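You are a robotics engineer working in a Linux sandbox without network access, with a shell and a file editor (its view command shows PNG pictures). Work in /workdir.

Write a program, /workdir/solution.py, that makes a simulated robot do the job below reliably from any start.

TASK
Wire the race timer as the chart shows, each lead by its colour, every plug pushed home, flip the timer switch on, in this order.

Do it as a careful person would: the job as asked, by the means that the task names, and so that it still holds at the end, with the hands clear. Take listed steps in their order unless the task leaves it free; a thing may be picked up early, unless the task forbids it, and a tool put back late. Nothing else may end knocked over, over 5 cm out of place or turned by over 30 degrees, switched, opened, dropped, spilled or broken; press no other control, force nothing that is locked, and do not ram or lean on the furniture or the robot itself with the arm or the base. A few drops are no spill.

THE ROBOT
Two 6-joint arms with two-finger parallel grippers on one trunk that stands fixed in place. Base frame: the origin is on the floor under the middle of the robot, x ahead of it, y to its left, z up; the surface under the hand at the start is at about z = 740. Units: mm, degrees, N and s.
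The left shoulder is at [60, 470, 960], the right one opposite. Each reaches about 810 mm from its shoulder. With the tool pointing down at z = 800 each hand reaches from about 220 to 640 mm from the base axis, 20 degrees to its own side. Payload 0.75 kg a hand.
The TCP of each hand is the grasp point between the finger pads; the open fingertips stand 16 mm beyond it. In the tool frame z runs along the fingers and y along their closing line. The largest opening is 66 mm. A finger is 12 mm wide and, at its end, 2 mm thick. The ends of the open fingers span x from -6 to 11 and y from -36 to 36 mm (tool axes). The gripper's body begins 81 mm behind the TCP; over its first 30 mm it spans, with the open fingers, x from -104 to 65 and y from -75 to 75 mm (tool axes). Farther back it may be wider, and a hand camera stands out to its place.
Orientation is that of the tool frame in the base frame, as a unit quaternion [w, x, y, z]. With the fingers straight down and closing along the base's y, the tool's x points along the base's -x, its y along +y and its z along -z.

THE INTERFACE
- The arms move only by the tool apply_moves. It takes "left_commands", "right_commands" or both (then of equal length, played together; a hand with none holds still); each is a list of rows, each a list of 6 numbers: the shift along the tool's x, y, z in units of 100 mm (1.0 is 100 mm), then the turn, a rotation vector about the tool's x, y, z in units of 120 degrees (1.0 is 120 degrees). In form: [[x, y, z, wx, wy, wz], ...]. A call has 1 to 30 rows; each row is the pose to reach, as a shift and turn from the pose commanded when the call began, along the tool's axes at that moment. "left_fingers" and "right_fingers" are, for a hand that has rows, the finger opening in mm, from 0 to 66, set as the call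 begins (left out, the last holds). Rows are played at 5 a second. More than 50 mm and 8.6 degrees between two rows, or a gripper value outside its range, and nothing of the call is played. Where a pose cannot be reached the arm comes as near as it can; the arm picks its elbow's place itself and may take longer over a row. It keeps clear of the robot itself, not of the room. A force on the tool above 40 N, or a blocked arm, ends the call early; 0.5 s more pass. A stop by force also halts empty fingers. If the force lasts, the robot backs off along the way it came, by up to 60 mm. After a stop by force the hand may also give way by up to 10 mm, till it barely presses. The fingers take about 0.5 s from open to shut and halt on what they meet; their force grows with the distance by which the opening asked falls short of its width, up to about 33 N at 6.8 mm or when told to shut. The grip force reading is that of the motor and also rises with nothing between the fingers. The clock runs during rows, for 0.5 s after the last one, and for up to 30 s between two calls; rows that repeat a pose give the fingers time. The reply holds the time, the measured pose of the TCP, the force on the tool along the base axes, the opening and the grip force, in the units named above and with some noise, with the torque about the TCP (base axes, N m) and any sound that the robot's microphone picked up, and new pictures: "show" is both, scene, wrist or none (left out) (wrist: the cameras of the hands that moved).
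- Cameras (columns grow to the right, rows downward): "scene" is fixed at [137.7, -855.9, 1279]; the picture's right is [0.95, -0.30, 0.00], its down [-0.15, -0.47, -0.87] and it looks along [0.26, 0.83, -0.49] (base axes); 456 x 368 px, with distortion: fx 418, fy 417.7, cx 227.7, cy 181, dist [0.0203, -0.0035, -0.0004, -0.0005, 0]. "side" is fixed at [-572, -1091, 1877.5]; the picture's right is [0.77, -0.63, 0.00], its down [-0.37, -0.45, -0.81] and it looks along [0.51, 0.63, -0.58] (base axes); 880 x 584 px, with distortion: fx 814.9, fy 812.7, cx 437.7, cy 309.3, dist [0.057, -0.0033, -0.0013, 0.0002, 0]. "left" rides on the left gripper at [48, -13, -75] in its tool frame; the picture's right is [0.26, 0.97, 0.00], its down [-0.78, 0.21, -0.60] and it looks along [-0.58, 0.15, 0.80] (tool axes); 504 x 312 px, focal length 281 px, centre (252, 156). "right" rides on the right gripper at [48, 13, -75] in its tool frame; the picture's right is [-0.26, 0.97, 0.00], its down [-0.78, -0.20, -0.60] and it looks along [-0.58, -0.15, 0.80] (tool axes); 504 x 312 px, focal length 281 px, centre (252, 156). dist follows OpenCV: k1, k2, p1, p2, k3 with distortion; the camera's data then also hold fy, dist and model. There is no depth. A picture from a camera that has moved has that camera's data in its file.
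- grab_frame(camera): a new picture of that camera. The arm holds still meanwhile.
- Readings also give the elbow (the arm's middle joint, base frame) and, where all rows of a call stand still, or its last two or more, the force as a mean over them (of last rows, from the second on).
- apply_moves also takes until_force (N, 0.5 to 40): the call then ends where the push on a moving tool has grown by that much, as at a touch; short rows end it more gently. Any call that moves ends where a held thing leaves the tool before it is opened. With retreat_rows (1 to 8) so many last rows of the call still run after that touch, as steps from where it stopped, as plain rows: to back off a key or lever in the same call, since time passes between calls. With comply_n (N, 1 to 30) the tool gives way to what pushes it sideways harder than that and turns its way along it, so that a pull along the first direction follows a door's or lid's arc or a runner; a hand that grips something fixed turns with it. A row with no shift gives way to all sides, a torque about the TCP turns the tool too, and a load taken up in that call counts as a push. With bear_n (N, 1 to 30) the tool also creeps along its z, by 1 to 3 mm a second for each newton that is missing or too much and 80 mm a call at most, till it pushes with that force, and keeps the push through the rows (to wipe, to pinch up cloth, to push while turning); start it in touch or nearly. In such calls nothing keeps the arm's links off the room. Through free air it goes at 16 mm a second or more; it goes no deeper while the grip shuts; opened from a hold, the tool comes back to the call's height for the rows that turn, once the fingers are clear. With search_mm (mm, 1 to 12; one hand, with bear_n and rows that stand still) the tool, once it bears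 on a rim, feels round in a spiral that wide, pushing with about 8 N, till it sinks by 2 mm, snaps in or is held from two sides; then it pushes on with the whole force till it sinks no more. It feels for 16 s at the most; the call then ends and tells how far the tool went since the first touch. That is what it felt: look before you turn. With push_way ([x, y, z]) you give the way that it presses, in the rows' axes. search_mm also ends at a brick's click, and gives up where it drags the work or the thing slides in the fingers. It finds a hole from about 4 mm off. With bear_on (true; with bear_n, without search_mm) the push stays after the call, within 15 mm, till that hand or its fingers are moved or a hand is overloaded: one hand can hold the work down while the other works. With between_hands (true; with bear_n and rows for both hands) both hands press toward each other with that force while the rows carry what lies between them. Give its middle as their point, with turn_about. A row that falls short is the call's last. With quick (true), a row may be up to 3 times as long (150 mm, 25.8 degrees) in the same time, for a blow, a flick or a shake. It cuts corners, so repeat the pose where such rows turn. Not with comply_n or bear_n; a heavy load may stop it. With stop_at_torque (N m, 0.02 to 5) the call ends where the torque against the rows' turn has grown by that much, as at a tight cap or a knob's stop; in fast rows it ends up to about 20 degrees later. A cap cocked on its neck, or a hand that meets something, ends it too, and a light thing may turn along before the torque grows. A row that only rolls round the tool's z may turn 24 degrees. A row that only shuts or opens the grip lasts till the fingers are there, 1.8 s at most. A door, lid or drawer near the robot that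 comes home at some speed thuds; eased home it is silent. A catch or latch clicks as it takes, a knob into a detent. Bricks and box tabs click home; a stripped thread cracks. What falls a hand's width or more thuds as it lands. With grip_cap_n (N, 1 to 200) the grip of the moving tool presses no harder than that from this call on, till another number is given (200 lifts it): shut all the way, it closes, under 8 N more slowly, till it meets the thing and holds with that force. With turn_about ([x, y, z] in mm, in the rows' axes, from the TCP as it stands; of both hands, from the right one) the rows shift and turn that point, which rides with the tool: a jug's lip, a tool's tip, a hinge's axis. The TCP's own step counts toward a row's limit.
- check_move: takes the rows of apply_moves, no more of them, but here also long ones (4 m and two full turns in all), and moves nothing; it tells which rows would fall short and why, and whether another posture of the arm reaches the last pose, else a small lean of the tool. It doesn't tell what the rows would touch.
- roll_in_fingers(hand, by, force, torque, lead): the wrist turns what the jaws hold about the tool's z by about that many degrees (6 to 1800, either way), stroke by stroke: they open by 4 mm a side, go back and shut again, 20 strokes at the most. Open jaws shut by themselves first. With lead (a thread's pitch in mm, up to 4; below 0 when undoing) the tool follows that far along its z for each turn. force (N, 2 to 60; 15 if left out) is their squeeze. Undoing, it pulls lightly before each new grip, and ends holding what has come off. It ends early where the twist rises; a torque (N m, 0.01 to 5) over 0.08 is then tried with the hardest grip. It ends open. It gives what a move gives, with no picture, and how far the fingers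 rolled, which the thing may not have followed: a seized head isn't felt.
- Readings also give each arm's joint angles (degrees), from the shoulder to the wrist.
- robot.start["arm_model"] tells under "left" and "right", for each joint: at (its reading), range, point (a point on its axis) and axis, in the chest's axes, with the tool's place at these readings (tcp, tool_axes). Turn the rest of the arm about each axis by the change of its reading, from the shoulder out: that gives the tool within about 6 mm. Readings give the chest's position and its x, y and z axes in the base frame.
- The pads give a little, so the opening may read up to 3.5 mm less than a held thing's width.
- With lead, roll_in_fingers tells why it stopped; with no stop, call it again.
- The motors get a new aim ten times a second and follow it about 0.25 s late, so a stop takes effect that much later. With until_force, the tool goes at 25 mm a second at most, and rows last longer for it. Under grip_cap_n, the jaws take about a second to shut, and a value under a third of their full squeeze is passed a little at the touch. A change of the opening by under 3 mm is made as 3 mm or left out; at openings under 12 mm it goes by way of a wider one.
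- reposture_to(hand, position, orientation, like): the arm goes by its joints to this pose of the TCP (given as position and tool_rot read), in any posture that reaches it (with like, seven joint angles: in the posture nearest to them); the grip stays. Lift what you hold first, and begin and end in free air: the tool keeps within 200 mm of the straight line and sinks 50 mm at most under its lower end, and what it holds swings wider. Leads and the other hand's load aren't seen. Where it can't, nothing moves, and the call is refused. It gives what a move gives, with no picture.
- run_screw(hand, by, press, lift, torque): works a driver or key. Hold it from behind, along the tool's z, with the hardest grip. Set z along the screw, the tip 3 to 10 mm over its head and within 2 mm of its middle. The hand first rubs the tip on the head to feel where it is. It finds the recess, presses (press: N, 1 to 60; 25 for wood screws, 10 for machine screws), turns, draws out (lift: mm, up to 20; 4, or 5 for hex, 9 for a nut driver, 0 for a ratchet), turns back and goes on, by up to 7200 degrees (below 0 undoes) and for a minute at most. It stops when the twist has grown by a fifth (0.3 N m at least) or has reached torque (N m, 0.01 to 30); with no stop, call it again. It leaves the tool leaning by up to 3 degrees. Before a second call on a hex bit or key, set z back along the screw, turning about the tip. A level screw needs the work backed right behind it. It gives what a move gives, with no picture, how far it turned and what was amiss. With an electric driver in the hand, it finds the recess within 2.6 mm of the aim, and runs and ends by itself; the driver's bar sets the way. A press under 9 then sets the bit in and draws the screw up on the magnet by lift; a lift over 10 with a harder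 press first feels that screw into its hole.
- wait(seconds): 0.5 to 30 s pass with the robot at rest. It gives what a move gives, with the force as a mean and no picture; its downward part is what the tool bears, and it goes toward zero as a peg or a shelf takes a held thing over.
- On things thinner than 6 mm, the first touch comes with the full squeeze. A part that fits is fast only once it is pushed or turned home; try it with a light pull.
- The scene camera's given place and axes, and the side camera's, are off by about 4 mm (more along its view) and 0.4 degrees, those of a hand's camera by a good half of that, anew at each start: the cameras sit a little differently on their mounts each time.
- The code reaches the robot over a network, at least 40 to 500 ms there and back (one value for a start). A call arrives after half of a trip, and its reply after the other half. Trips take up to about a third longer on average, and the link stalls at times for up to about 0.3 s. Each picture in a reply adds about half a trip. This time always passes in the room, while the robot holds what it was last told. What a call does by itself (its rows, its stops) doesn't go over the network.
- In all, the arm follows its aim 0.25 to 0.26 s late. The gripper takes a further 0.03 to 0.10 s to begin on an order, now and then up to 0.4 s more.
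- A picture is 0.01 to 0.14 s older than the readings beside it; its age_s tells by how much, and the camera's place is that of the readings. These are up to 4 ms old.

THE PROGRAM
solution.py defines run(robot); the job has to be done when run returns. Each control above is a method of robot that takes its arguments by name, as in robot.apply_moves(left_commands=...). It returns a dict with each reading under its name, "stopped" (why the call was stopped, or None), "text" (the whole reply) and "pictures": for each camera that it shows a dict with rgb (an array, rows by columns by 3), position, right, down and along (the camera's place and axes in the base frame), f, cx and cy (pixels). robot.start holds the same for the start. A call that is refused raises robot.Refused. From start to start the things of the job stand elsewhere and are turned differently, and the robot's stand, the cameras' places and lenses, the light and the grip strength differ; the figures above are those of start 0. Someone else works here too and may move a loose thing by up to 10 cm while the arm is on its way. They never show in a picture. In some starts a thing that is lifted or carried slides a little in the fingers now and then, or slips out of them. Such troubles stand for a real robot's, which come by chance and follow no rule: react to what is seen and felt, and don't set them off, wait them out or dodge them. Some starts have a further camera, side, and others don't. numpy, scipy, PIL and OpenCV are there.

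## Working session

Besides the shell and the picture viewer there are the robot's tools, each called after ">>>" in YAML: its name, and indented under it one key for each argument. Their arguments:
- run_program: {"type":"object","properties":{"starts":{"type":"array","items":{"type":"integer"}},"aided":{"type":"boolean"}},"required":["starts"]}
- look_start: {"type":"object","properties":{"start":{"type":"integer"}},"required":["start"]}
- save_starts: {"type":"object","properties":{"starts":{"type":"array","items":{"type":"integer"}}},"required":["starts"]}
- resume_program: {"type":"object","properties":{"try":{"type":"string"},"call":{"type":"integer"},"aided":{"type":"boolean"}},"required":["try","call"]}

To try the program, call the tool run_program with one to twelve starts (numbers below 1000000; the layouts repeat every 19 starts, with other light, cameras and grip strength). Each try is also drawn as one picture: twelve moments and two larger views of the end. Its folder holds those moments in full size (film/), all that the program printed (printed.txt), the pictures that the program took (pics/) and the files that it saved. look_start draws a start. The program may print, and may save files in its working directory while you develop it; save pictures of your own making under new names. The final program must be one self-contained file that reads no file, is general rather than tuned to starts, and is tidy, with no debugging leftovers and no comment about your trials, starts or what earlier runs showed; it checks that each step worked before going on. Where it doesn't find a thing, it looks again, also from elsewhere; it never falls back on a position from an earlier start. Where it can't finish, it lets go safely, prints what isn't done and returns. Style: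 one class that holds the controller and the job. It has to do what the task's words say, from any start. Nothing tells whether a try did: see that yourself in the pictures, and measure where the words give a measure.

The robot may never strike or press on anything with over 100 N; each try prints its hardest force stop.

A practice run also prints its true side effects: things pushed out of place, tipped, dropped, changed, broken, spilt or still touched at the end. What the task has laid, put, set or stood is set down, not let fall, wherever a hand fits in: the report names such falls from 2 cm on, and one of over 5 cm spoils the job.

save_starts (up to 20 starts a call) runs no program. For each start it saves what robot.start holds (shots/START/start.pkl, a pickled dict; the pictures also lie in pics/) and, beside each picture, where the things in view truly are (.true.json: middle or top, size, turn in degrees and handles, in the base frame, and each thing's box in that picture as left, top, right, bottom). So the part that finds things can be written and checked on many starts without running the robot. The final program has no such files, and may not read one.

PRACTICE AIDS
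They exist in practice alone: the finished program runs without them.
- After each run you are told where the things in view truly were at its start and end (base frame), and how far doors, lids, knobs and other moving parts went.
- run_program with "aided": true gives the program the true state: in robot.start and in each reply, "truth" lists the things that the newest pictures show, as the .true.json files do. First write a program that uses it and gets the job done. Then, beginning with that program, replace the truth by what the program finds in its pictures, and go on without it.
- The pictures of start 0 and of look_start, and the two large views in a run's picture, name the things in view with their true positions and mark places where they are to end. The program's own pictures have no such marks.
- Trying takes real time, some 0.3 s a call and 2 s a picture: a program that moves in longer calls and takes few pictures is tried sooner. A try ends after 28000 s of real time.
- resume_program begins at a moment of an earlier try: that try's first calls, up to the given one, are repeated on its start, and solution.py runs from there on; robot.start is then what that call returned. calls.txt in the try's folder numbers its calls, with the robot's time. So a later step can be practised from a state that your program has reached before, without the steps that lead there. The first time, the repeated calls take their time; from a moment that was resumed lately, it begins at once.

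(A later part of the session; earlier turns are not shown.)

>>> run_program:
  starts: [125,126,127,128,129,130,131,132,133,134,135,136]

```text
start 125: the program ran to its end; ended at 1127 s after 537 calls; force stops 0; side effects: none; picture: runs/038_start125/film.png
truly, at the start (base frame, mm): red lead middle [346.0, 188.0, 743.0]; red plug middle [407.0, 393.0, 746.0], turned -16.0 degrees; red plug middle [286.0, -18.0, 746.0], turned 164.0 degrees; black lead middle [323.0, -164.0, 743.0]; black plug middle [351.0, -30.0, 746.0], turned -12.0 degrees; black plug middle [295.0, -298.0, 746.0], turned 168.0 degrees; grey lead middle [296.0, 212.0, 743.0]; grey plug middle [297.0, 348.0, 746.0], turned -1.0 degrees; grey plug middle [294.0, 75.0, 746.0], turned 179.0 degrees; blue lead middle [404.0, -228.0, 743.0]; blue plug middle [447.0, -19.0, 746.0], turned -11.0 degrees; blue plug middle [361.0, -438.0, 746.0], turned 169.0 degrees; yellow lead middle [408.0, -66.0, 743.0]; yellow plug middle [412.0, 133.0, 746.0], turned -1.0 degrees; yellow plug middle [405.0, -265.0, 747.0], turned -179.0 degrees; timer switch middle [528.0, -12.0, 816.0], slid to 0.0 (shut 0.0, open 15.0)
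truly, at the end (base frame, mm): red lead middle [381.0, -98.0, 758.0]; red plug middle [469.0, -240.0, 780.0], turned -90.0 degrees; red plug middle [469.0, 35.0, 780.0], turned -90.0 degrees; black lead middle [396.0, 156.0, 762.0]; black plug middle [466.0, 116.0, 780.0], turned -91.0 degrees; black plug middle [466.0, 211.0, 780.0], turned -91.0 degrees; grey lead middle [397.0, -85.0, 764.0]; grey plug middle [466.0, -45.0, 780.0], turned -90.0 degrees; grey plug middle [466.0, -140.0, 780.0], turned -89.0 degrees; blue lead middle [382.0, -146.0, 756.0]; blue plug middle [469.0, -280.0, 780.0], turned -90.0 degrees; blue plug middle [469.0, -5.0, 780.0], turned -89.0 degrees; yellow lead middle [380.0, 196.0, 760.0]; yellow plug middle [469.0, 75.0, 780.0], turned -91.0 degrees; yellow plug middle [469.0, 305.0, 780.0], turned -90.0 degrees; timer switch middle [528.0, -27.0, 816.0], slid to 15.0 (shut 0.0, open 15.0)
truly, parts that move: timer switch slides from 0 (shut) to 15 (open) mm: 0 at the start, 0 to 15 on the way, 15 at the end
Setback: the grey plug has slipped in the fingers
All leads are plugged in and the timer is on.

start 126: the program ran to its end; ended at 1939 s after 806 calls; force stops 0; side effects: none; picture: runs/038_start126/film.png
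truly, at the start (base frame, mm): red lead middle [381.0, 126.0, 743.0]; red plug middle [426.0, 335.0, 746.0], turned -12.0 degrees; red plug middle [336.0, -83.0, 746.0], turned 168.0 degrees; black lead middle [372.0, -236.0, 743.0]; black plug middle [414.0, -105.0, 746.0], turned -18.0 degrees; black plug middle [330.0, -365.0, 746.0], turned 162.0 degrees; grey lead middle [456.0, 77.0, 745.0]; grey plug middle [435.0, 211.0, 746.0], turned 6.0 degrees; grey plug middle [492.0, -55.0, 748.0], turned -160.0 degrees; blue lead middle [452.0, -360.0, 743.0]; blue plug middle [498.0, -151.0, 746.0], turned -12.0 degrees; blue plug middle [406.0, -569.0, 746.0], turned 168.0 degrees; yellow lead middle [441.0, -157.0, 743.0]; yellow plug middle [486.0, 37.0, 746.0], turned -12.0 degrees; yellow plug middle [397.0, -351.0, 746.0], turned 167.0 degrees; timer switch middle [578.0, -112.0, 816.0], slid to 0.0 (shut 0.0, open 15.0)
truly, at the end (base frame, mm): red lead middle [430.0, -198.0, 759.0]; red plug middle [519.0, -65.0, 780.0], turned -89.0 degrees; red plug middle [519.0, -340.0, 780.0], turned -90.0 degrees; black lead middle [447.0, 55.0, 761.0]; black plug middle [517.0, 15.0, 780.0], turned -90.0 degrees; black plug middle [517.0, 110.0, 780.0], turned -90.0 degrees; grey lead middle [445.0, -186.0, 764.0]; grey plug middle [516.0, -240.0, 781.0], turned -90.0 degrees; grey plug middle [516.0, -145.0, 780.0], turned -89.0 degrees; blue lead middle [432.0, -246.0, 757.0]; blue plug middle [519.0, -380.0, 780.0], turned -90.0 degrees; blue plug middle [519.0, -105.0, 780.0], turned -89.0 degrees; yellow lead middle [433.0, 94.0, 756.0]; yellow plug middle [519.0, -25.0, 780.0], turned -90.0 degrees; yellow plug middle [519.0, 205.0, 780.0], turned -90.0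 degrees; timer switch middle [578.0, -128.0, 816.0], slid to 15.0 (shut 0.0, open 15.0)
truly, parts that move: timer switch slides from 0 (shut) to 15 (open) mm: 0 at the start, 0 to 15 on the way, 15 at the end
Setback: the yellow plug did not go home in the timer gate socket
Setback: the yellow plug did not go home in the timer gate socket
Setback: the yellow plug did not go home in the timer gate socket
Setback: the yellow plug did not go home in the gate box socket
All leads are plugged in and the timer is on.

start 127: the program ran to its end; ended at 1275 s after 524 calls; force stops 0; side effects: none; picture: runs/038_start127/film.png
truly, at the start (base frame, mm): red lead middle [393.0, 113.0, 744.0]; red plug middle [425.0, 325.0, 747.0], turned 1.0 degrees; red plug middle [357.0, -100.0, 746.0], turned 174.0 degrees; black lead middle [340.0, -188.0, 743.0]; black plug middle [296.0, -59.0, 746.0], turned 19.0 degrees; black plug middle [384.0, -317.0, 746.0], turned -161.0 degrees; grey lead middle [415.0, 267.0, 743.0]; grey plug middle [407.0, 403.0, 746.0], turned 3.0 degrees; grey plug middle [422.0, 131.0, 746.0], turned -177.0 degrees; blue lead middle [416.0, -165.0, 743.0]; blue plug middle [427.0, 48.0, 746.0], turned -3.0 degrees; blue plug middle [403.0, -379.0, 746.0], turned 177.0 degrees; yellow lead middle [368.0, 95.0, 744.0]; yellow plug middle [372.0, 278.0, 746.0], turned -23.0 degrees; yellow plug middle [416.0, -93.0, 746.0], turned -170.0 degrees; timer switch middle [528.0, -12.0, 816.0], slid to 0.0 (shut 0.0, open 15.0)
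truly, at the end (base frame, mm): red lead middle [381.0, -98.0, 758.0]; red plug middle [469.0, 35.0, 780.0], turned -90.0 degrees; red plug middle [469.0, -240.0, 780.0], turned -90.0 degrees; black lead middle [397.0, 155.0, 763.0]; black plug middle [466.0, 115.0, 781.0], turned -90.0 degrees; black plug middle [466.0, 210.0, 781.0], turned -90.0 degrees; grey lead middle [394.0, -85.0, 769.0]; grey plug middle [466.0, -45.0, 780.0], turned -90.0 degrees; grey plug middle [466.0, -140.0, 781.0], turned -90.0 degrees; blue lead middle [382.0, -147.0, 757.0]; blue plug middle [469.0, -280.0, 780.0], turned -90.0 degrees; blue plug middle [469.0, -5.0, 780.0], turned -90.0 degrees; yellow lead middle [381.0, 195.0, 759.0]; yellow plug middle [469.0, 75.0, 780.0], turned -90.0 degrees; yellow plug middle [469.0, 305.0, 780.0], turned -90.0 degrees; timer switch middle [528.0, -28.0, 816.0], slid to 15.0 (shut 0.0, open 15.0)
truly, parts that move: timer switch slides from 0 (shut) to 15 (open) mm: 0 at the start, 0 to 15 on the way, 15 at the end
Setback: the fingers came down on something at the red plug
All leads are plugged in and the timer is on.

start 128: the program ran to its end; ended at 1076 s after 468 calls; force stops 0; side effects: none; picture: runs/038_start128/film.png
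truly, at the start (base frame, mm): red lead middle [274.0, 248.0, 743.0]; red plug middle [260.0, 462.0, 746.0], turned 4.0 degrees; red plug middle [288.0, 35.0, 746.0], turned -176.0 degrees; black lead middle [268.0, -206.0, 743.0]; black plug middle [252.0, -70.0, 746.0], turned 7.0 degrees; black plug middle [284.0, -341.0, 746.0], turned -173.0 degrees; grey lead middle [310.0, 285.0, 743.0]; grey plug middle [298.0, 421.0, 746.0], turned 5.0 degrees; grey plug middle [323.0, 149.0, 746.0], turned -175.0 degrees; blue lead middle [416.0, -62.0, 743.0]; blue plug middle [423.0, 152.0, 746.0], turned -2.0 degrees; blue plug middle [410.0, -276.0, 746.0], turned 179.0 degrees; yellow lead middle [384.0, 25.0, 743.0]; yellow plug middle [364.0, 223.0, 746.0], turned 5.0 degrees; yellow plug middle [417.0, -172.0, 747.0], turned -165.0 degrees; timer switch middle [528.0, -12.0, 816.0], slid to 0.0 (shut 0.0, open 15.0)
truly, at the end (base frame, mm): red lead middle [380.0, -98.0, 761.0]; red plug middle [469.0, 35.0, 780.0], turned -90.0 degrees; red plug middle [469.0, -240.0, 780.0], turned -90.0 degrees; black lead middle [397.0, 155.0, 762.0]; black plug middle [467.0, 115.0, 780.0], turned -90.0 degrees; grey lead middle [396.0, -85.0, 764.0]; grey plug middle [466.0, -140.0, 781.0], turned -90.0 degrees; grey plug middle [466.0, -45.0, 780.0], turned -90.0 degrees; blue lead middle [382.0, -146.0, 757.0]; blue plug middle [469.0, -280.0, 780.0], turned -90.0 degrees; blue plug middle [469.0, -5.0, 780.0], turned -89.0 degrees; yellow lead middle [381.0, 195.0, 757.0]; yellow plug middle [469.0, 305.0, 780.0], turned -90.0 degrees; yellow plug middle [469.0, 75.0, 780.0], turned -91.0 degrees; timer switch middle [528.0, -28.0, 816.0], slid to 15.0 (shut 0.0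, open 15.0)
truly, parts that move: timer switch slides from 0 (shut) to 15 (open) mm: 0 at the start, 0 to 15 on the way, 15 at the end
All leads are plugged in and the timer is on.

start 129: the program ran to its end; ended at 973 s after 461 calls; force stops 0; side effects: none; picture: runs/038_start129/film.png
truly, at the start (base frame, mm): red lead middle [355.0, 236.0, 743.0]; red plug middle [411.0, 443.0, 746.0], turned -15.0 degrees; red plug middle [299.0, 29.0, 746.0], turned 165.0 degrees; black lead middle [316.0, -316.0, 743.0]; black plug middle [320.0, -179.0, 746.0], turned -2.0 degrees; black plug middle [312.0, -452.0, 746.0], turned 178.0 degrees; grey lead middle [456.0, 218.0, 743.0]; grey plug middle [428.0, 351.0, 746.0], turned 12.0 degrees; grey plug middle [483.0, 84.0, 746.0], turned -168.0 degrees; blue lead middle [382.0, -232.0, 743.0]; blue plug middle [367.0, -19.0, 746.0], turned 5.0 degrees; blue plug middle [387.0, -446.0, 746.0], turned -180.0 degrees; yellow lead middle [420.0, -135.0, 743.0]; yellow plug middle [372.0, 58.0, 746.0], turned 14.0 degrees; yellow plug middle [469.0, -328.0, 746.0], turned -166.0 degrees; timer switch middle [578.0, -62.0, 816.0], slid to 0.0 (shut 0.0, open 15.0)
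truly, at the end (base frame, mm): red lead middle [431.0, -148.0, 759.0]; red plug middle [519.0, -290.0, 780.0], turned -90.0 degrees; red plug middle [519.0, -15.0, 780.0], turned -90.0 degrees; black lead middle [447.0, 104.0, 761.0]; black plug middle [517.0, 65.0, 780.0], turned -90.0 degrees; black plug middle [517.0, 160.0, 780.0], turned -90.0 degrees; grey lead middle [443.0, -136.0, 771.0]; grey plug middle [516.0, -190.0, 781.0], turned -89.0 degrees; grey plug middle [516.0, -95.0, 781.0], turned -90.0 degrees; blue lead middle [431.0, -197.0, 758.0]; blue plug middle [519.0, -55.0, 780.0], turned -90.0 degrees; blue plug middle [519.0, -330.0, 780.0], turned -90.0 degrees; yellow lead middle [431.0, 145.0, 758.0]; yellow plug middle [519.0, 25.0, 780.0], turned -90.0 degrees; yellow plug middle [519.0, 255.0, 780.0], turned -91.0 degrees; timer switch middle [578.0, -78.0, 816.0], slid to 15.0 (shut 0.0, open 15.0)
truly, parts that move: timer switch slides from 0 (shut) to 15 (open) mm: 0 at the start, 0 to 15 on the way, 15 at the end
All leads are plugged in and the timer is on.

start 130: the program ran to its end; ended at 991 s after 468 calls; force stops 0; side effects: none; picture: runs/038_start130/film.png
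truly, at the start (base frame, mm): red lead middle [302.0, 105.0, 743.0]; red plug middle [295.0, 319.0, 746.0], turned 2.0 degrees; red plug middle [309.0, -109.0, 746.0], turned -178.0 degrees; black lead middle [246.0, -281.0, 743.0]; black plug middle [253.0, -144.0, 746.0], turned -3.0 degrees; black plug middle [239.0, -417.0, 746.0], turned 177.0 degrees; grey lead middle [362.0, 311.0, 743.0]; grey plug middle [384.0, 446.0, 746.0], turned -10.0 degrees; grey plug middle [339.0, 177.0, 746.0], turned 170.0 degrees; blue lead middle [322.0, -150.0, 743.0]; blue plug middle [339.0, 64.0, 746.0], turned -5.0 degrees; blue plug middle [305.0, -363.0, 746.0], turned 175.0 degrees; yellow lead middle [390.0, 43.0, 743.0]; yellow plug middle [371.0, 241.0, 746.0], turned 6.0 degrees; yellow plug middle [410.0, -155.0, 746.0], turned -174.0 degrees; timer switch middle [528.0, -12.0, 816.0], slid to 0.0 (shut 0.0, open 15.0)
truly, at the end (base frame, mm): red lead middle [381.0, -98.0, 759.0]; red plug middle [469.0, -240.0, 780.0], turned -90.0 degrees; red plug middle [469.0, 35.0, 780.0], turned -90.0 degrees; black lead middle [397.0, 154.0, 763.0]; black plug middle [466.0, 115.0, 781.0], turned -90.0 degrees; black plug middle [467.0, 210.0, 781.0], turned -90.0 degrees; grey lead middle [394.0, -85.0, 768.0]; grey plug middle [466.0, -140.0, 781.0], turned -90.0 degrees; grey plug middle [466.0, -45.0, 781.0], turned -90.0 degrees; blue lead middle [382.0, -147.0, 758.0]; blue plug middle [469.0, -5.0, 780.0], turned -89.0 degrees; blue plug middle [469.0, -280.0, 780.0], turned -90.0 degrees; yellow lead middle [381.0, 194.0, 759.0]; yellow plug middle [469.0, 75.0, 780.0], turned -90.0 degrees; yellow plug middle [469.0, 305.0, 780.0], turned -90.0 degrees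; timer switch middle [528.0, -28.0, 816.0], slid to 15.0 (shut 0.0, open 15.0)
truly, parts that move: timer switch slides from 0 (shut) to 15 (open) mm: 0 at the start, 0 to 15 on the way, 15 at the end
All leads are plugged in and the timer is on.

start 131: the program ran to its end; ended at 1006 s after 461 calls; force stops 0; side effects: none; picture: runs/038_start131/film.png
truly, at the start (base frame, mm): red lead middle [296.0, 319.0, 743.0]; red plug middle [323.0, 531.0, 746.0], turned -7.0 degrees; red plug middle [268.0, 106.0, 746.0], turned 173.0 degrees; black lead middle [251.0, -255.0, 743.0]; black plug middle [233.0, -120.0, 746.0], turned 8.0 degrees; black plug middle [270.0, -391.0, 746.0], turned -172.0 degrees; grey lead middle [343.0, 308.0, 743.0]; grey plug middle [362.0, 443.0, 746.0], turned -8.0 degrees; grey plug middle [323.0, 173.0, 746.0], turned 172.0 degrees; blue lead middle [348.0, -105.0, 743.0]; blue plug middle [327.0, 108.0, 746.0], turned 6.0 degrees; blue plug middle [369.0, -318.0, 746.0], turned -174.0 degrees; yellow lead middle [421.0, -79.0, 743.0]; yellow plug middle [425.0, 120.0, 746.0], turned -1.0 degrees; yellow plug middle [417.0, -278.0, 746.0], turned 179.0 degrees; timer switch middle [528.0, -12.0, 816.0], slid to 0.0 (shut 0.0, open 15.0)
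truly, at the end (base frame, mm): red lead middle [381.0, -98.0, 759.0]; red plug middle [469.0, 35.0, 780.0], turned -90.0 degrees; red plug middle [469.0, -240.0, 780.0], turned -90.0 degrees; black lead middle [398.0, 154.0, 763.0]; black plug middle [467.0, 210.0, 780.0], turned -91.0 degrees; black plug middle [467.0, 115.0, 780.0], turned -90.0 degrees; grey lead middle [397.0, -84.0, 764.0]; grey plug middle [466.0, -45.0, 781.0], turned -90.0 degrees; grey plug middle [466.0, -140.0, 780.0], turned -90.0 degrees; blue lead middle [382.0, -147.0, 757.0]; blue plug middle [468.0, -5.0, 780.0], turned -89.0 degrees; blue plug middle [469.0, -280.0, 780.0], turned -90.0 degrees; yellow lead middle [381.0, 195.0, 759.0]; yellow plug middle [469.0, 75.0, 780.0], turned -91.0 degrees; yellow plug middle [469.0, 305.0, 780.0], turned -90.0 degrees; timer switch middle [528.0, -28.0, 816.0], slid to 15.0 (shut 0.0, open 15.0)
truly, parts that move: timer switch slides from 0 (shut) to 15 (open) mm: 0 at the start, 0 to 15 on the way, 15 at the end
All leads are plugged in and the timer is on.

start 132: the program ran to its end; ended at 983 s after 474 calls; force stops 0; side effects: none; picture: runs/038_start132/film.png
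truly, at the start (base frame, mm): red lead middle [352.0, 278.0, 743.0]; red plug middle [300.0, 484.0, 746.0], turned 9.0 degrees; red plug middle [409.0, 72.0, 746.0], turned -166.0 degrees; black lead middle [302.0, -123.0, 745.0]; black plug middle [243.0, 1.0, 746.0], turned 20.0 degrees; black plug middle [385.0, -229.0, 747.0], turned -134.0 degrees; grey lead middle [322.0, 291.0, 745.0]; grey plug middle [346.0, 424.0, 747.0], turned -14.0 degrees; grey plug middle [307.0, 155.0, 746.0], turned 175.0 degrees; blue lead middle [331.0, -195.0, 743.0]; blue plug middle [287.0, 14.0, 746.0], turned 12.0 degrees; blue plug middle [377.0, -404.0, 746.0], turned -165.0 degrees; yellow lead middle [428.0, 81.0, 743.0]; yellow plug middle [437.0, 279.0, 746.0], turned -2.0 degrees; yellow plug middle [420.0, -118.0, 746.0], turned 178.0 degrees; timer switch middle [528.0, -12.0, 816.0], slid to 0.0 (shut 0.0, open 15.0)
truly, at the end (base frame, mm): red lead middle [381.0, -98.0, 759.0]; red plug middle [469.0, 35.0, 780.0], turned -90.0 degrees; red plug middle [469.0, -240.0, 780.0], turned -90.0 degrees; black lead middle [397.0, 154.0, 763.0]; black plug middle [466.0, 115.0, 781.0], turned -90.0 degrees; black plug middle [467.0, 210.0, 781.0], turned -90.0 degrees; grey lead middle [396.0, -85.0, 764.0]; grey plug middle [466.0, -140.0, 781.0], turned -90.0 degrees; grey plug middle [466.0, -45.0, 781.0], turned -90.0 degrees; blue lead middle [382.0, -146.0, 757.0]; blue plug middle [469.0, -280.0, 780.0], turned -90.0 degrees; blue plug middle [469.0, -5.0, 780.0], turned -89.0 degrees; yellow lead middle [381.0, 194.0, 758.0]; yellow plug middle [469.0, 75.0, 780.0], turned -90.0 degrees; yellow plug middle [469.0, 305.0, 780.0], turned -90.0 degrees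; timer switch middle [528.0, -28.0, 816.0], slid to 15.0 (shut 0.0, open 15.0)
truly, parts that move: timer switch slides from 0 (shut) to 15 (open) mm: 0 at the start, 0 to 15 on the way, 15 at the end
All leads are plugged in and the timer is on.

start 133: the program ran to its end; ended at 1075 s after 466 calls; force stops 0; side effects: none; picture: runs/038_start133/film.png
truly, at the start (base frame, mm): red lead middle [329.0, 181.0, 743.0]; red plug middle [295.0, 392.0, 746.0], turned 9.0 degrees; red plug middle [363.0, -31.0, 746.0], turned -171.0 degrees; black lead middle [333.0, -224.0, 743.0]; black plug middle [285.0, -96.0, 746.0], turned 20.0 degrees; black plug middle [381.0, -352.0, 746.0], turned -160.0 degrees; grey lead middle [387.0, 379.0, 743.0]; grey plug middle [346.0, 509.0, 746.0], turned 18.0 degrees; grey plug middle [428.0, 249.0, 746.0], turned -162.0 degrees; blue lead middle [414.0, -219.0, 743.0]; blue plug middle [422.0, -5.0, 746.0], turned -2.0 degrees; blue plug middle [405.0, -432.0, 746.0], turned 179.0 degrees; yellow lead middle [399.0, -70.0, 743.0]; yellow plug middle [409.0, 128.0, 746.0], turned -2.0 degrees; yellow plug middle [366.0, -265.0, 746.0], turned 164.0 degrees; timer switch middle [528.0, -12.0, 816.0], slid to 0.0 (shut 0.0, open 15.0)
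truly, at the end (base frame, mm): red lead middle [380.0, -98.0, 759.0]; red plug middle [468.0, -240.0, 780.0], turned -90.0 degrees; red plug middle [469.0, 35.0, 780.0], turned -90.0 degrees; black lead middle [397.0, 154.0, 763.0]; black plug middle [466.0, 115.0, 781.0], turned -90.0 degrees; grey lead middle [395.0, -84.0, 768.0]; grey plug middle [466.0, -45.0, 780.0], turned -90.0 degrees; grey plug middle [466.0, -140.0, 780.0], turned -90.0 degrees; blue lead middle [382.0, -147.0, 758.0]; blue plug middle [469.0, -5.0, 780.0], turned -89.0 degrees; blue plug middle [469.0, -280.0, 780.0], turned -90.0 degrees; yellow lead middle [380.0, 195.0, 759.0]; yellow plug middle [469.0, 75.0, 780.0], turned -90.0 degrees; timer switch middle [528.0, -27.0, 816.0], slid to 15.0 (shut 0.0, open 15.0)
truly, parts that move: timer switch slides from 0 (shut) to 15 (open) mm: 0 at the start, 0 to 15 on the way, 15 at the end
All leads are plugged in and the timer is on.

start 134: the program ran to its end; ended at 920 s after 442 calls; force stops 0; side effects: none; picture: runs/038_start134/film.png
truly, at the start (base frame, mm): red lead middle [385.0, 140.0, 743.0]; red plug middle [346.0, 351.0, 746.0], turned 10.0 degrees; red plug middle [424.0, -70.0, 746.0], turned -170.0 degrees; black lead middle [347.0, -184.0, 745.0]; black plug middle [378.0, -50.0, 746.0], turned -18.0 degrees; black plug middle [339.0, -319.0, 746.0], turned -179.0 degrees; grey lead middle [513.0, 275.0, 743.0]; grey plug middle [546.0, 408.0, 746.0], turned -14.0 degrees; grey plug middle [480.0, 143.0, 746.0], turned 166.0 degrees; blue lead middle [347.0, -200.0, 743.0]; blue plug middle [286.0, 4.0, 746.0], turned 20.0 degrees; blue plug middle [398.0, -408.0, 746.0],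 turned -165.0 degrees; yellow lead middle [475.0, 86.0, 743.0]; yellow plug middle [460.0, 284.0, 746.0], turned 4.0 degrees; yellow plug middle [490.0, -113.0, 746.0], turned -176.0 degrees; timer switch middle [578.0, -62.0, 816.0], slid to 0.0 (shut 0.0, open 15.0)
truly, at the end (base frame, mm): red lead middle [430.0, -149.0, 759.0]; red plug middle [519.0, -290.0, 780.0], turned -90.0 degrees; red plug middle [519.0, -15.0, 780.0], turned -89.0 degrees; black lead middle [447.0, 105.0, 762.0]; black plug middle [517.0, 65.0, 780.0], turned -90.0 degrees; black plug middle [517.0, 160.0, 780.0], turned -91.0 degrees; grey lead middle [444.0, -135.0, 769.0]; grey plug middle [516.0, -95.0, 780.0], turned -90.0 degrees; grey plug middle [516.0, -190.0, 781.0], turned -89.0 degrees; blue lead middle [432.0, -198.0, 757.0]; blue plug middle [519.0, -330.0, 780.0], turned -90.0 degrees; blue plug middle [519.0, -55.0, 780.0], turned -89.0 degrees; yellow lead middle [431.0, 144.0, 759.0]; yellow plug middle [519.0, 25.0, 780.0], turned -90.0 degrees; yellow plug middle [519.0, 255.0, 780.0], turned -90.0 degrees; timer switch middle [578.0, -78.0, 816.0], slid to 15.0 (shut 0.0, open 15.0)
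truly, parts that move: timer switch slides from 0 (shut) to 15 (open) mm: 0 at the start, 0 to 15 on the way, 15 at the end
All leads are plugged in and the timer is on.

start 135: the program ran to its end; ended at 1066 s after 474 calls; force stops 0; side effects: none; picture: runs/038_start135/film.png
truly, at the start (base frame, mm): red lead middle [349.0, 79.0, 743.0]; red plug middle [283.0, 283.0, 746.0], turned 18.0 degrees; red plug middle [414.0, -125.0, 746.0], turned -162.0 degrees; black lead middle [328.0, -317.0, 743.0]; black plug middle [350.0, -182.0, 746.0], turned -9.0 degrees; black plug middle [306.0, -452.0, 746.0], turned 171.0 degrees; grey lead middle [404.0, 224.0, 743.0]; grey plug middle [439.0, 356.0, 746.0], turned -10.0 degrees; grey plug middle [392.0, 87.0, 746.0], turned 170.0 degrees; blue lead middle [465.0, -308.0, 743.0]; blue plug middle [463.0, -94.0, 746.0], turned 1.0 degrees; blue plug middle [468.0, -522.0, 746.0], turned -179.0 degrees; yellow lead middle [433.0, -32.0, 743.0]; yellow plug middle [402.0, 165.0, 746.0], turned 9.0 degrees; yellow plug middle [464.0, -228.0, 746.0], turned -171.0 degrees; timer switch middle [578.0, -62.0, 816.0], slid to 0.0 (shut 0.0, open 15.0)
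truly, at the end (base frame, mm): red lead middle [430.0, -148.0, 759.0]; red plug middle [519.0, -290.0, 780.0], turned -90.0 degrees; red plug middle [518.0, -15.0, 780.0], turned -89.0 degrees; black lead middle [447.0, 104.0, 762.0]; black plug middle [517.0, 160.0, 780.0], turned -91.0 degrees; black plug middle [516.0, 65.0, 780.0], turned -90.0 degrees; grey lead middle [443.0, -140.0, 768.0]; grey plug middle [516.0, -191.0, 781.0], turned -89.0 degrees; grey plug middle [516.0, -95.0, 780.0], turned -90.0 degrees; blue lead middle [432.0, -197.0, 758.0]; blue plug middle [519.0, -55.0, 780.0], turned -89.0 degrees; blue plug middle [519.0, -330.0, 780.0], turned -90.0 degrees; yellow lead middle [431.0, 145.0, 757.0]; yellow plug middle [519.0, 255.0, 780.0], turned -90.0 degrees; yellow plug middle [519.0, 25.0, 780.0], turned -90.0 degrees; timer switch middle [578.0, -78.0, 816.0], slid to 15.0 (shut 0.0, open 15.0)
truly, parts that move: timer switch slides from 0 (shut) to 15 (open) mm: 0 at the start, 0 to 15 on the way, 15 at the end
All leads are plugged in and the timer is on.

start 136: the program ran to its end; ended at 1776 s after 957 calls; force stops 0; side effects: race grey lead a on the floor; picture: runs/038_start136/film.png
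truly, at the start (base frame, mm): red lead middle [321.0, 150.0, 743.0]; red plug middle [287.0, 360.0, 746.0], turned 5.0 degrees; red plug middle [363.0, -58.0, 746.0], turned -169.0 degrees; black lead middle [263.0, -133.0, 743.0]; black plug middle [248.0, 3.0, 746.0], turned 6.0 degrees; black plug middle [278.0, -269.0, 746.0], turned -174.0 degrees; grey lead middle [354.0, 353.0, 743.0]; grey plug middle [387.0, 484.0, 746.0], turned -16.0 degrees; grey plug middle [320.0, 221.0, 746.0], turned 164.0 degrees; blue lead middle [313.0, -215.0, 743.0]; blue plug middle [326.0, -1.0, 746.0], turned -3.0 degrees; blue plug middle [300.0, -428.0, 746.0], turned 177.0 degrees; yellow lead middle [446.0, -89.0, 743.0]; yellow plug middle [442.0, 109.0, 746.0], turned 1.0 degrees; yellow plug middle [451.0, -288.0, 746.0], turned -179.0 degrees; timer switch middle [528.0, -12.0, 816.0], slid to 0.0 (shut 0.0, open 15.0)
truly, at the end (base frame, mm): red lead middle [381.0, -98.0, 758.0]; red plug middle [469.0, 35.0, 780.0], turned -90.0 degrees; red plug middle [469.0, -240.0, 780.0], turned -90.0 degrees; black lead middle [395.0, 155.0, 768.0]; black plug middle [466.0, 115.0, 780.0], turned -91.0 degrees; black plug middle [466.0, 210.0, 781.0], turned -91.0 degrees; grey lead middle [228.0, -155.0, 29.0]; grey plug middle [293.0, -267.0, 9.0], turned -9.0 degrees; grey plug middle [125.0, -102.0, 55.0], turned 110.0 degrees; blue lead middle [381.0, -148.0, 759.0]; blue plug middle [469.0, -5.0, 780.0], turned -89.0 degrees; blue plug middle [469.0, -280.0, 780.0], turned -90.0 degrees; yellow lead middle [381.0, 195.0, 757.0]; yellow plug middle [469.0, 305.0, 780.0], turned -90.0 degrees; yellow plug middle [469.0, 75.0, 780.0], turned -91.0 degrees; timer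 switch middle [528.0, -12.0, 816.0], slid to 0.0 (shut 0.0, open 15.0)
truly, parts that move: timer switch slides from 0 (shut) to 15 (open) mm: 0 at the start, 0 to 0 on the way, 0 at the end
Setback: the grey plug did not go home in the screen socket
Setback: the grey plug did not go home in the screen socket
Setback: the grey plug is not where it was seen
Not done: plug home in the timer screen socket, plug home in the screen socket, switch on
```

View /workdir/runs/038_start136/film.png

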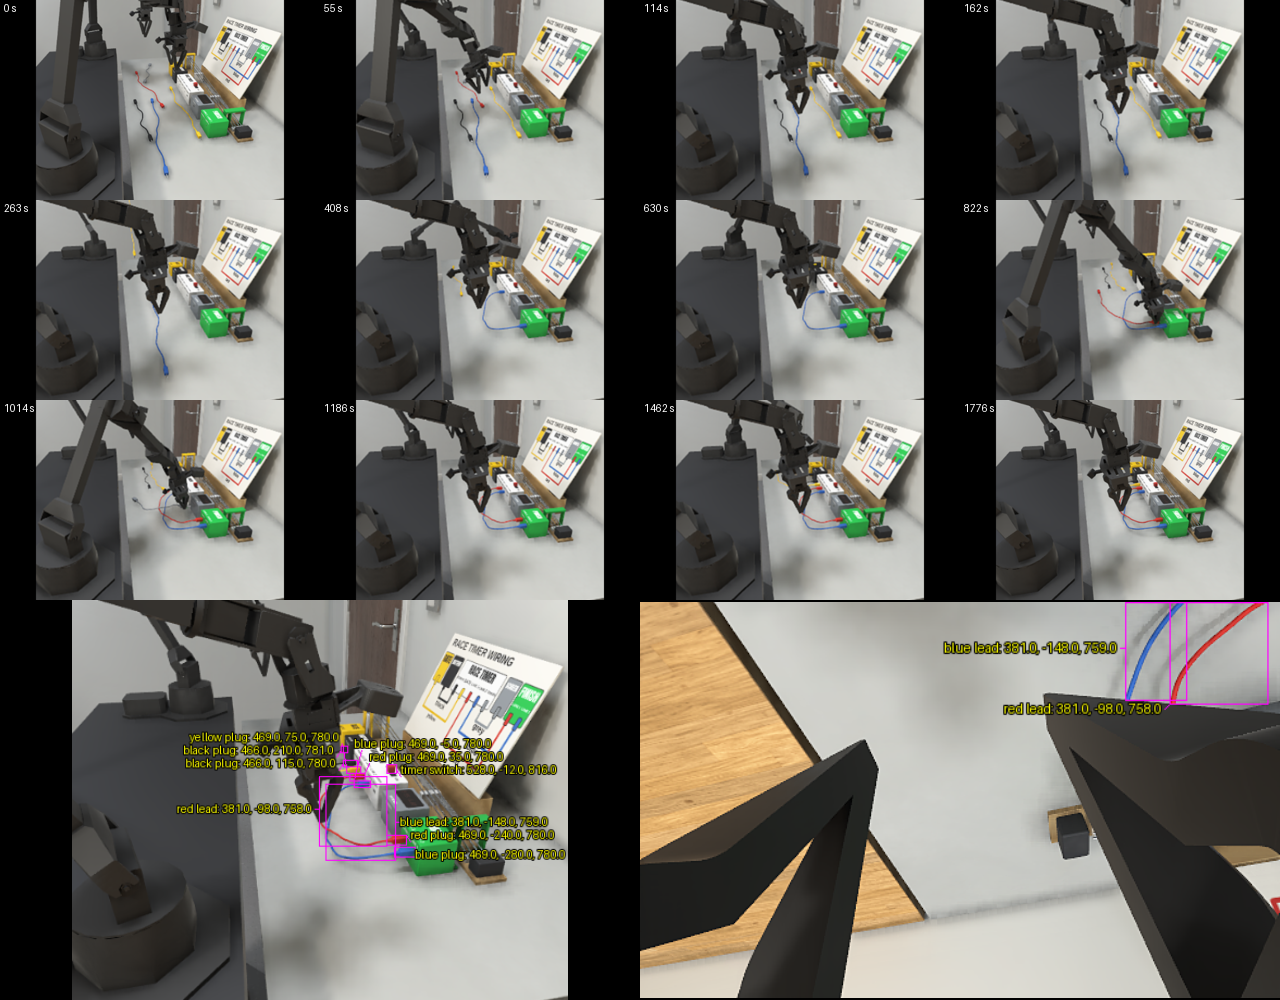

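```bash
cd /workdir; cat tmp/pv.py tmp/pc.py; ls runs/038_start136 runs/038_start136/film; ls runs/038_start136/pics | wc -l; head -5 runs/038_start136/calls.txt | cut -c1-300; grep -n -i "snap\|thud" runs/038_start136/calls.txt | cut -c1-200 | head -20
```

```text
# pictures of a run: RUN:n,n,...  (numbers as in pics/), or RUN:-k for the k-th from the end
import sys,glob,cv2,numpy as np
from PIL import Image
ims=[]; cols=3; scale=1
for a in sys.argv[1:]:
    if a.startswith('c'): cols=int(a[1:]); continue
    if a.startswith('s'): scale=float(a[1:]); continue
    run,idx=a.split(':'); F=sorted(glob.glob(f'/workdir/runs/{run}/pics/*_left.png')+glob.glob(f'/workdir/runs/{run}/pics/*_right.png'),key=lambda f:int(f.split('/')[-1].split('_')[0]))
    N=[int(f.split('/')[-1].split('_')[0]) for f in F]
    for i in idx.split(','):
        if '..' in i: lo,hi=map(int,i.split('..')); sel=[f for f,n in zip(F,N) if lo<=n<=hi]
        else: sel=[F[int(i)] if int(i)<0 else F[N.index(int(i))]]
        for f in sel:
            im=(255*(np.array(Image.open(f).convert('RGB'))/255.)**.7).astype(np.uint8)[::-1,::-1].copy(); im=cv2.resize(im,None,fx=scale,fy=scale,interpolation=cv2.INTER_AREA); cv2.putText(im,run[-3:]+' '+f.split('/')[-1][:-4],(2,14),0,.5,(0,255,0)); ims.append(im)
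while len(ims)%cols and len(ims)>cols: ims.append(ims[0]*0)
Image.fromarray(np.vstack([np.hstack(ims[i:i+cols]) for i in range(0,len(ims),cols)])).save('/workdir/tmp/z.png')
# call numbers of pictures: RUN n n ...
import sys,glob
run=sys.argv[1]; N=sorted(int(f.split('/')[-1].split('_')[0]) for f in glob.glob(f'/workdir/runs/{run}/pics/*.png') if not f.split('/')[-1].startswith('000'))
G=[l.split() for l in open(f'/workdir/runs/{run}/calls.txt') if 'grab_frame' in l]
print(len(N),len(G),[(n,G[N.index(int(n))][:2]) for n in sys.argv[2:]])
runs/038_start136:
calls.txt
film
film.png
pics
printed.txt
solution.py

runs/038_start136/film:
00_0s.png
01_55s.png
02_114s.png
03_162s.png
04_263s.png
05_408s.png
06_630s.png
07_822s.png
08_1014s.png
09_1186s.png
10_1462s.png
11_1776s.png
590
1 3.6 s apply_moves
2 3.6 s grab_frame
3 6.1 s apply_moves
4 6.2 s grab_frame
5 9.0 s apply_moves
```

```bash
cd /workdir && python - <<'EOF'
import glob
run='038_start136'
F=sorted([f for f in glob.glob(f'runs/{run}/pics/*.png') if not f.split('/')[-1].startswith('000')],key=lambda f:int(f.split('/')[-1].split('_')[0]))
G=[l.split() for l in open(f'runs/{run}/calls.txt') if 'grab_frame' in l]
print(len(F),len(G))
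print(' '.join(f"{f.split('/')[-1][:-4]}:#{g[0]}@{g[1]}" for f,g in zip(F,G) if 830<float(g[1])<1200))
EOF
```

```text
291 291
446_left:#395@848.1 448_left:#397@853.1 450_left:#399@856.9 455_left:#404@864.4 459_left:#407@871.9 463_left:#411@879.4 473_left:#421@903.0 475_left:#423@907.0 481_left:#428@914.7 492_left:#439@944.6 494_left:#441@948.0 497_right:#444@955.9 499_right:#446@960.1 505_right:#451@967.8 508_right:#454@976.0 510_right:#456@979.6 512_right:#458@983.0 514_right:#460@986.5 518_right:#464@993.9 527_right:#473@1010.8 530_right:#475@1014.5 532_right:#477@1018.0 537_right:#482@1028.5 556_right:#501@1063.0 560_left:#504@1068.4 562_left:#506@1070.2 565_right:#509@1078.5 567_right:#511@1082.4 572_right:#516@1089.8 575_right:#519@1096.8 577_right:#521@1100.2 579_right:#523@1103.7 581_right:#525@1107.2 585_right:#529@1114.7 595_right:#538@1131.7 599_right:#542@1139.1 618_right:#561@1173.2 620_right:#563@1175.4 622_right:#565@1179.2 624_right:#567@1181.2 626_right:#569@1183.5 630_left:#572@1189.5 632_left:#574@1191.9 634_left:#576@1194.1 636_left:#578@1196.4
```

```bash
cd /workdir && python tmp/pv.py 038_start136:497..562 c4 s0.8 && sed -n '440,565p' runs/038_start136/calls.txt | awk '{printf "%s:%s:%s ", $1,$2,substr($4,1,1)}'
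```

```text
440:948.0:a 441:948.0:g 442:950.6:a 443:955.9:a 444:955.9:g 445:960.0:a 446:960.1:g 447:963.5:a 448:964.6:a 449:966.0:a 450:967.8:a 451:967.8:g 452:972.3:a 453:975.9:a 454:976.0:g 455:979.5:a 456:979.6:g 457:983.0:a 458:983.0:g 459:986.4:a 460:986.5:g 461:989.7:a 462:990.7:a 463:993.8:a 464:993.9:g 465:997.1:a 466:998.5:a 467:1001.2:a 468:1004.2:a 469:1005.2:a 470:1006.6:a 471:1007.8:a 472:1010.8:a 473:1010.8:g 474:1014.4:a 475:1014.5:g 476:1017.9:a 477:1018.0:g 478:1021.1:a 479:1024.3:a 480:1025.3:a 481:1028.5:a 482:1028.5:g 483:1031.7:a 484:1033.1:a 485:1035.8:a 486:1038.6:a 487:1039.6:a 488:1041.0:a 489:1042.2:a 490:1043.1:a 491:1044.7:a 492:1047.9:a 493:1051.1:a 494:1052.1:a 495:1053.8:a 496:1055.6:a 497:1056.6:a 498:1057.8:a 499:1058.7:a 500:1062.9:a 501:1063.0:g 502:1065.7:a 503:1068.3:a 504:1068.4:g 505:1070.2:a 506:1070.2:g 507:1074.0:a 508:1078.5:a 509:1078.5:g 510:1082.3:a 511:1082.4:g 512:1085.6:a 513:1086.6:a 514:1088.0:a 515:1089.8:a 516:1089.8:g 517:1093.3:a 518:1096.7:a 519:1096.8:g 520:1100.1:a 521:1100.2:g 522:1103.6:a 523:1103.7:g 524:1107.1:a 525:1107.2:g 526:1110.3:a 527:1111.5:a 528:1114.7:a 529:1114.7:g 530:1117.9:a 531:1119.3:a 532:1122.3:a 533:1125.1:a 534:1126.0:a 535:1127.4:a 536:1128.6:a 537:1131.6:a 538:1131.7:g 539:1134.9:a 540:1135.8:a 541:1139.0:a 542:1139.1:g 543:1142.3:a 544:1143.7:a 545:1146.5:a 546:1149.2:a 547:1150.2:a 548:1151.6:a 549:1152.8:a 550:1153.7:a 551:1155.3:a 552:1158.5:a 553:1161.7:a 554:1162.7:a 555:1164.0:a 556:1165.8:a 557:1166.8:a 558:1168.0:a 559:1168.9:a 560:1173.2:a 561:1173.2:g 562:1175.3:a 563:1175.4:g 564:1179.1:a 565:1179.2:g 
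```

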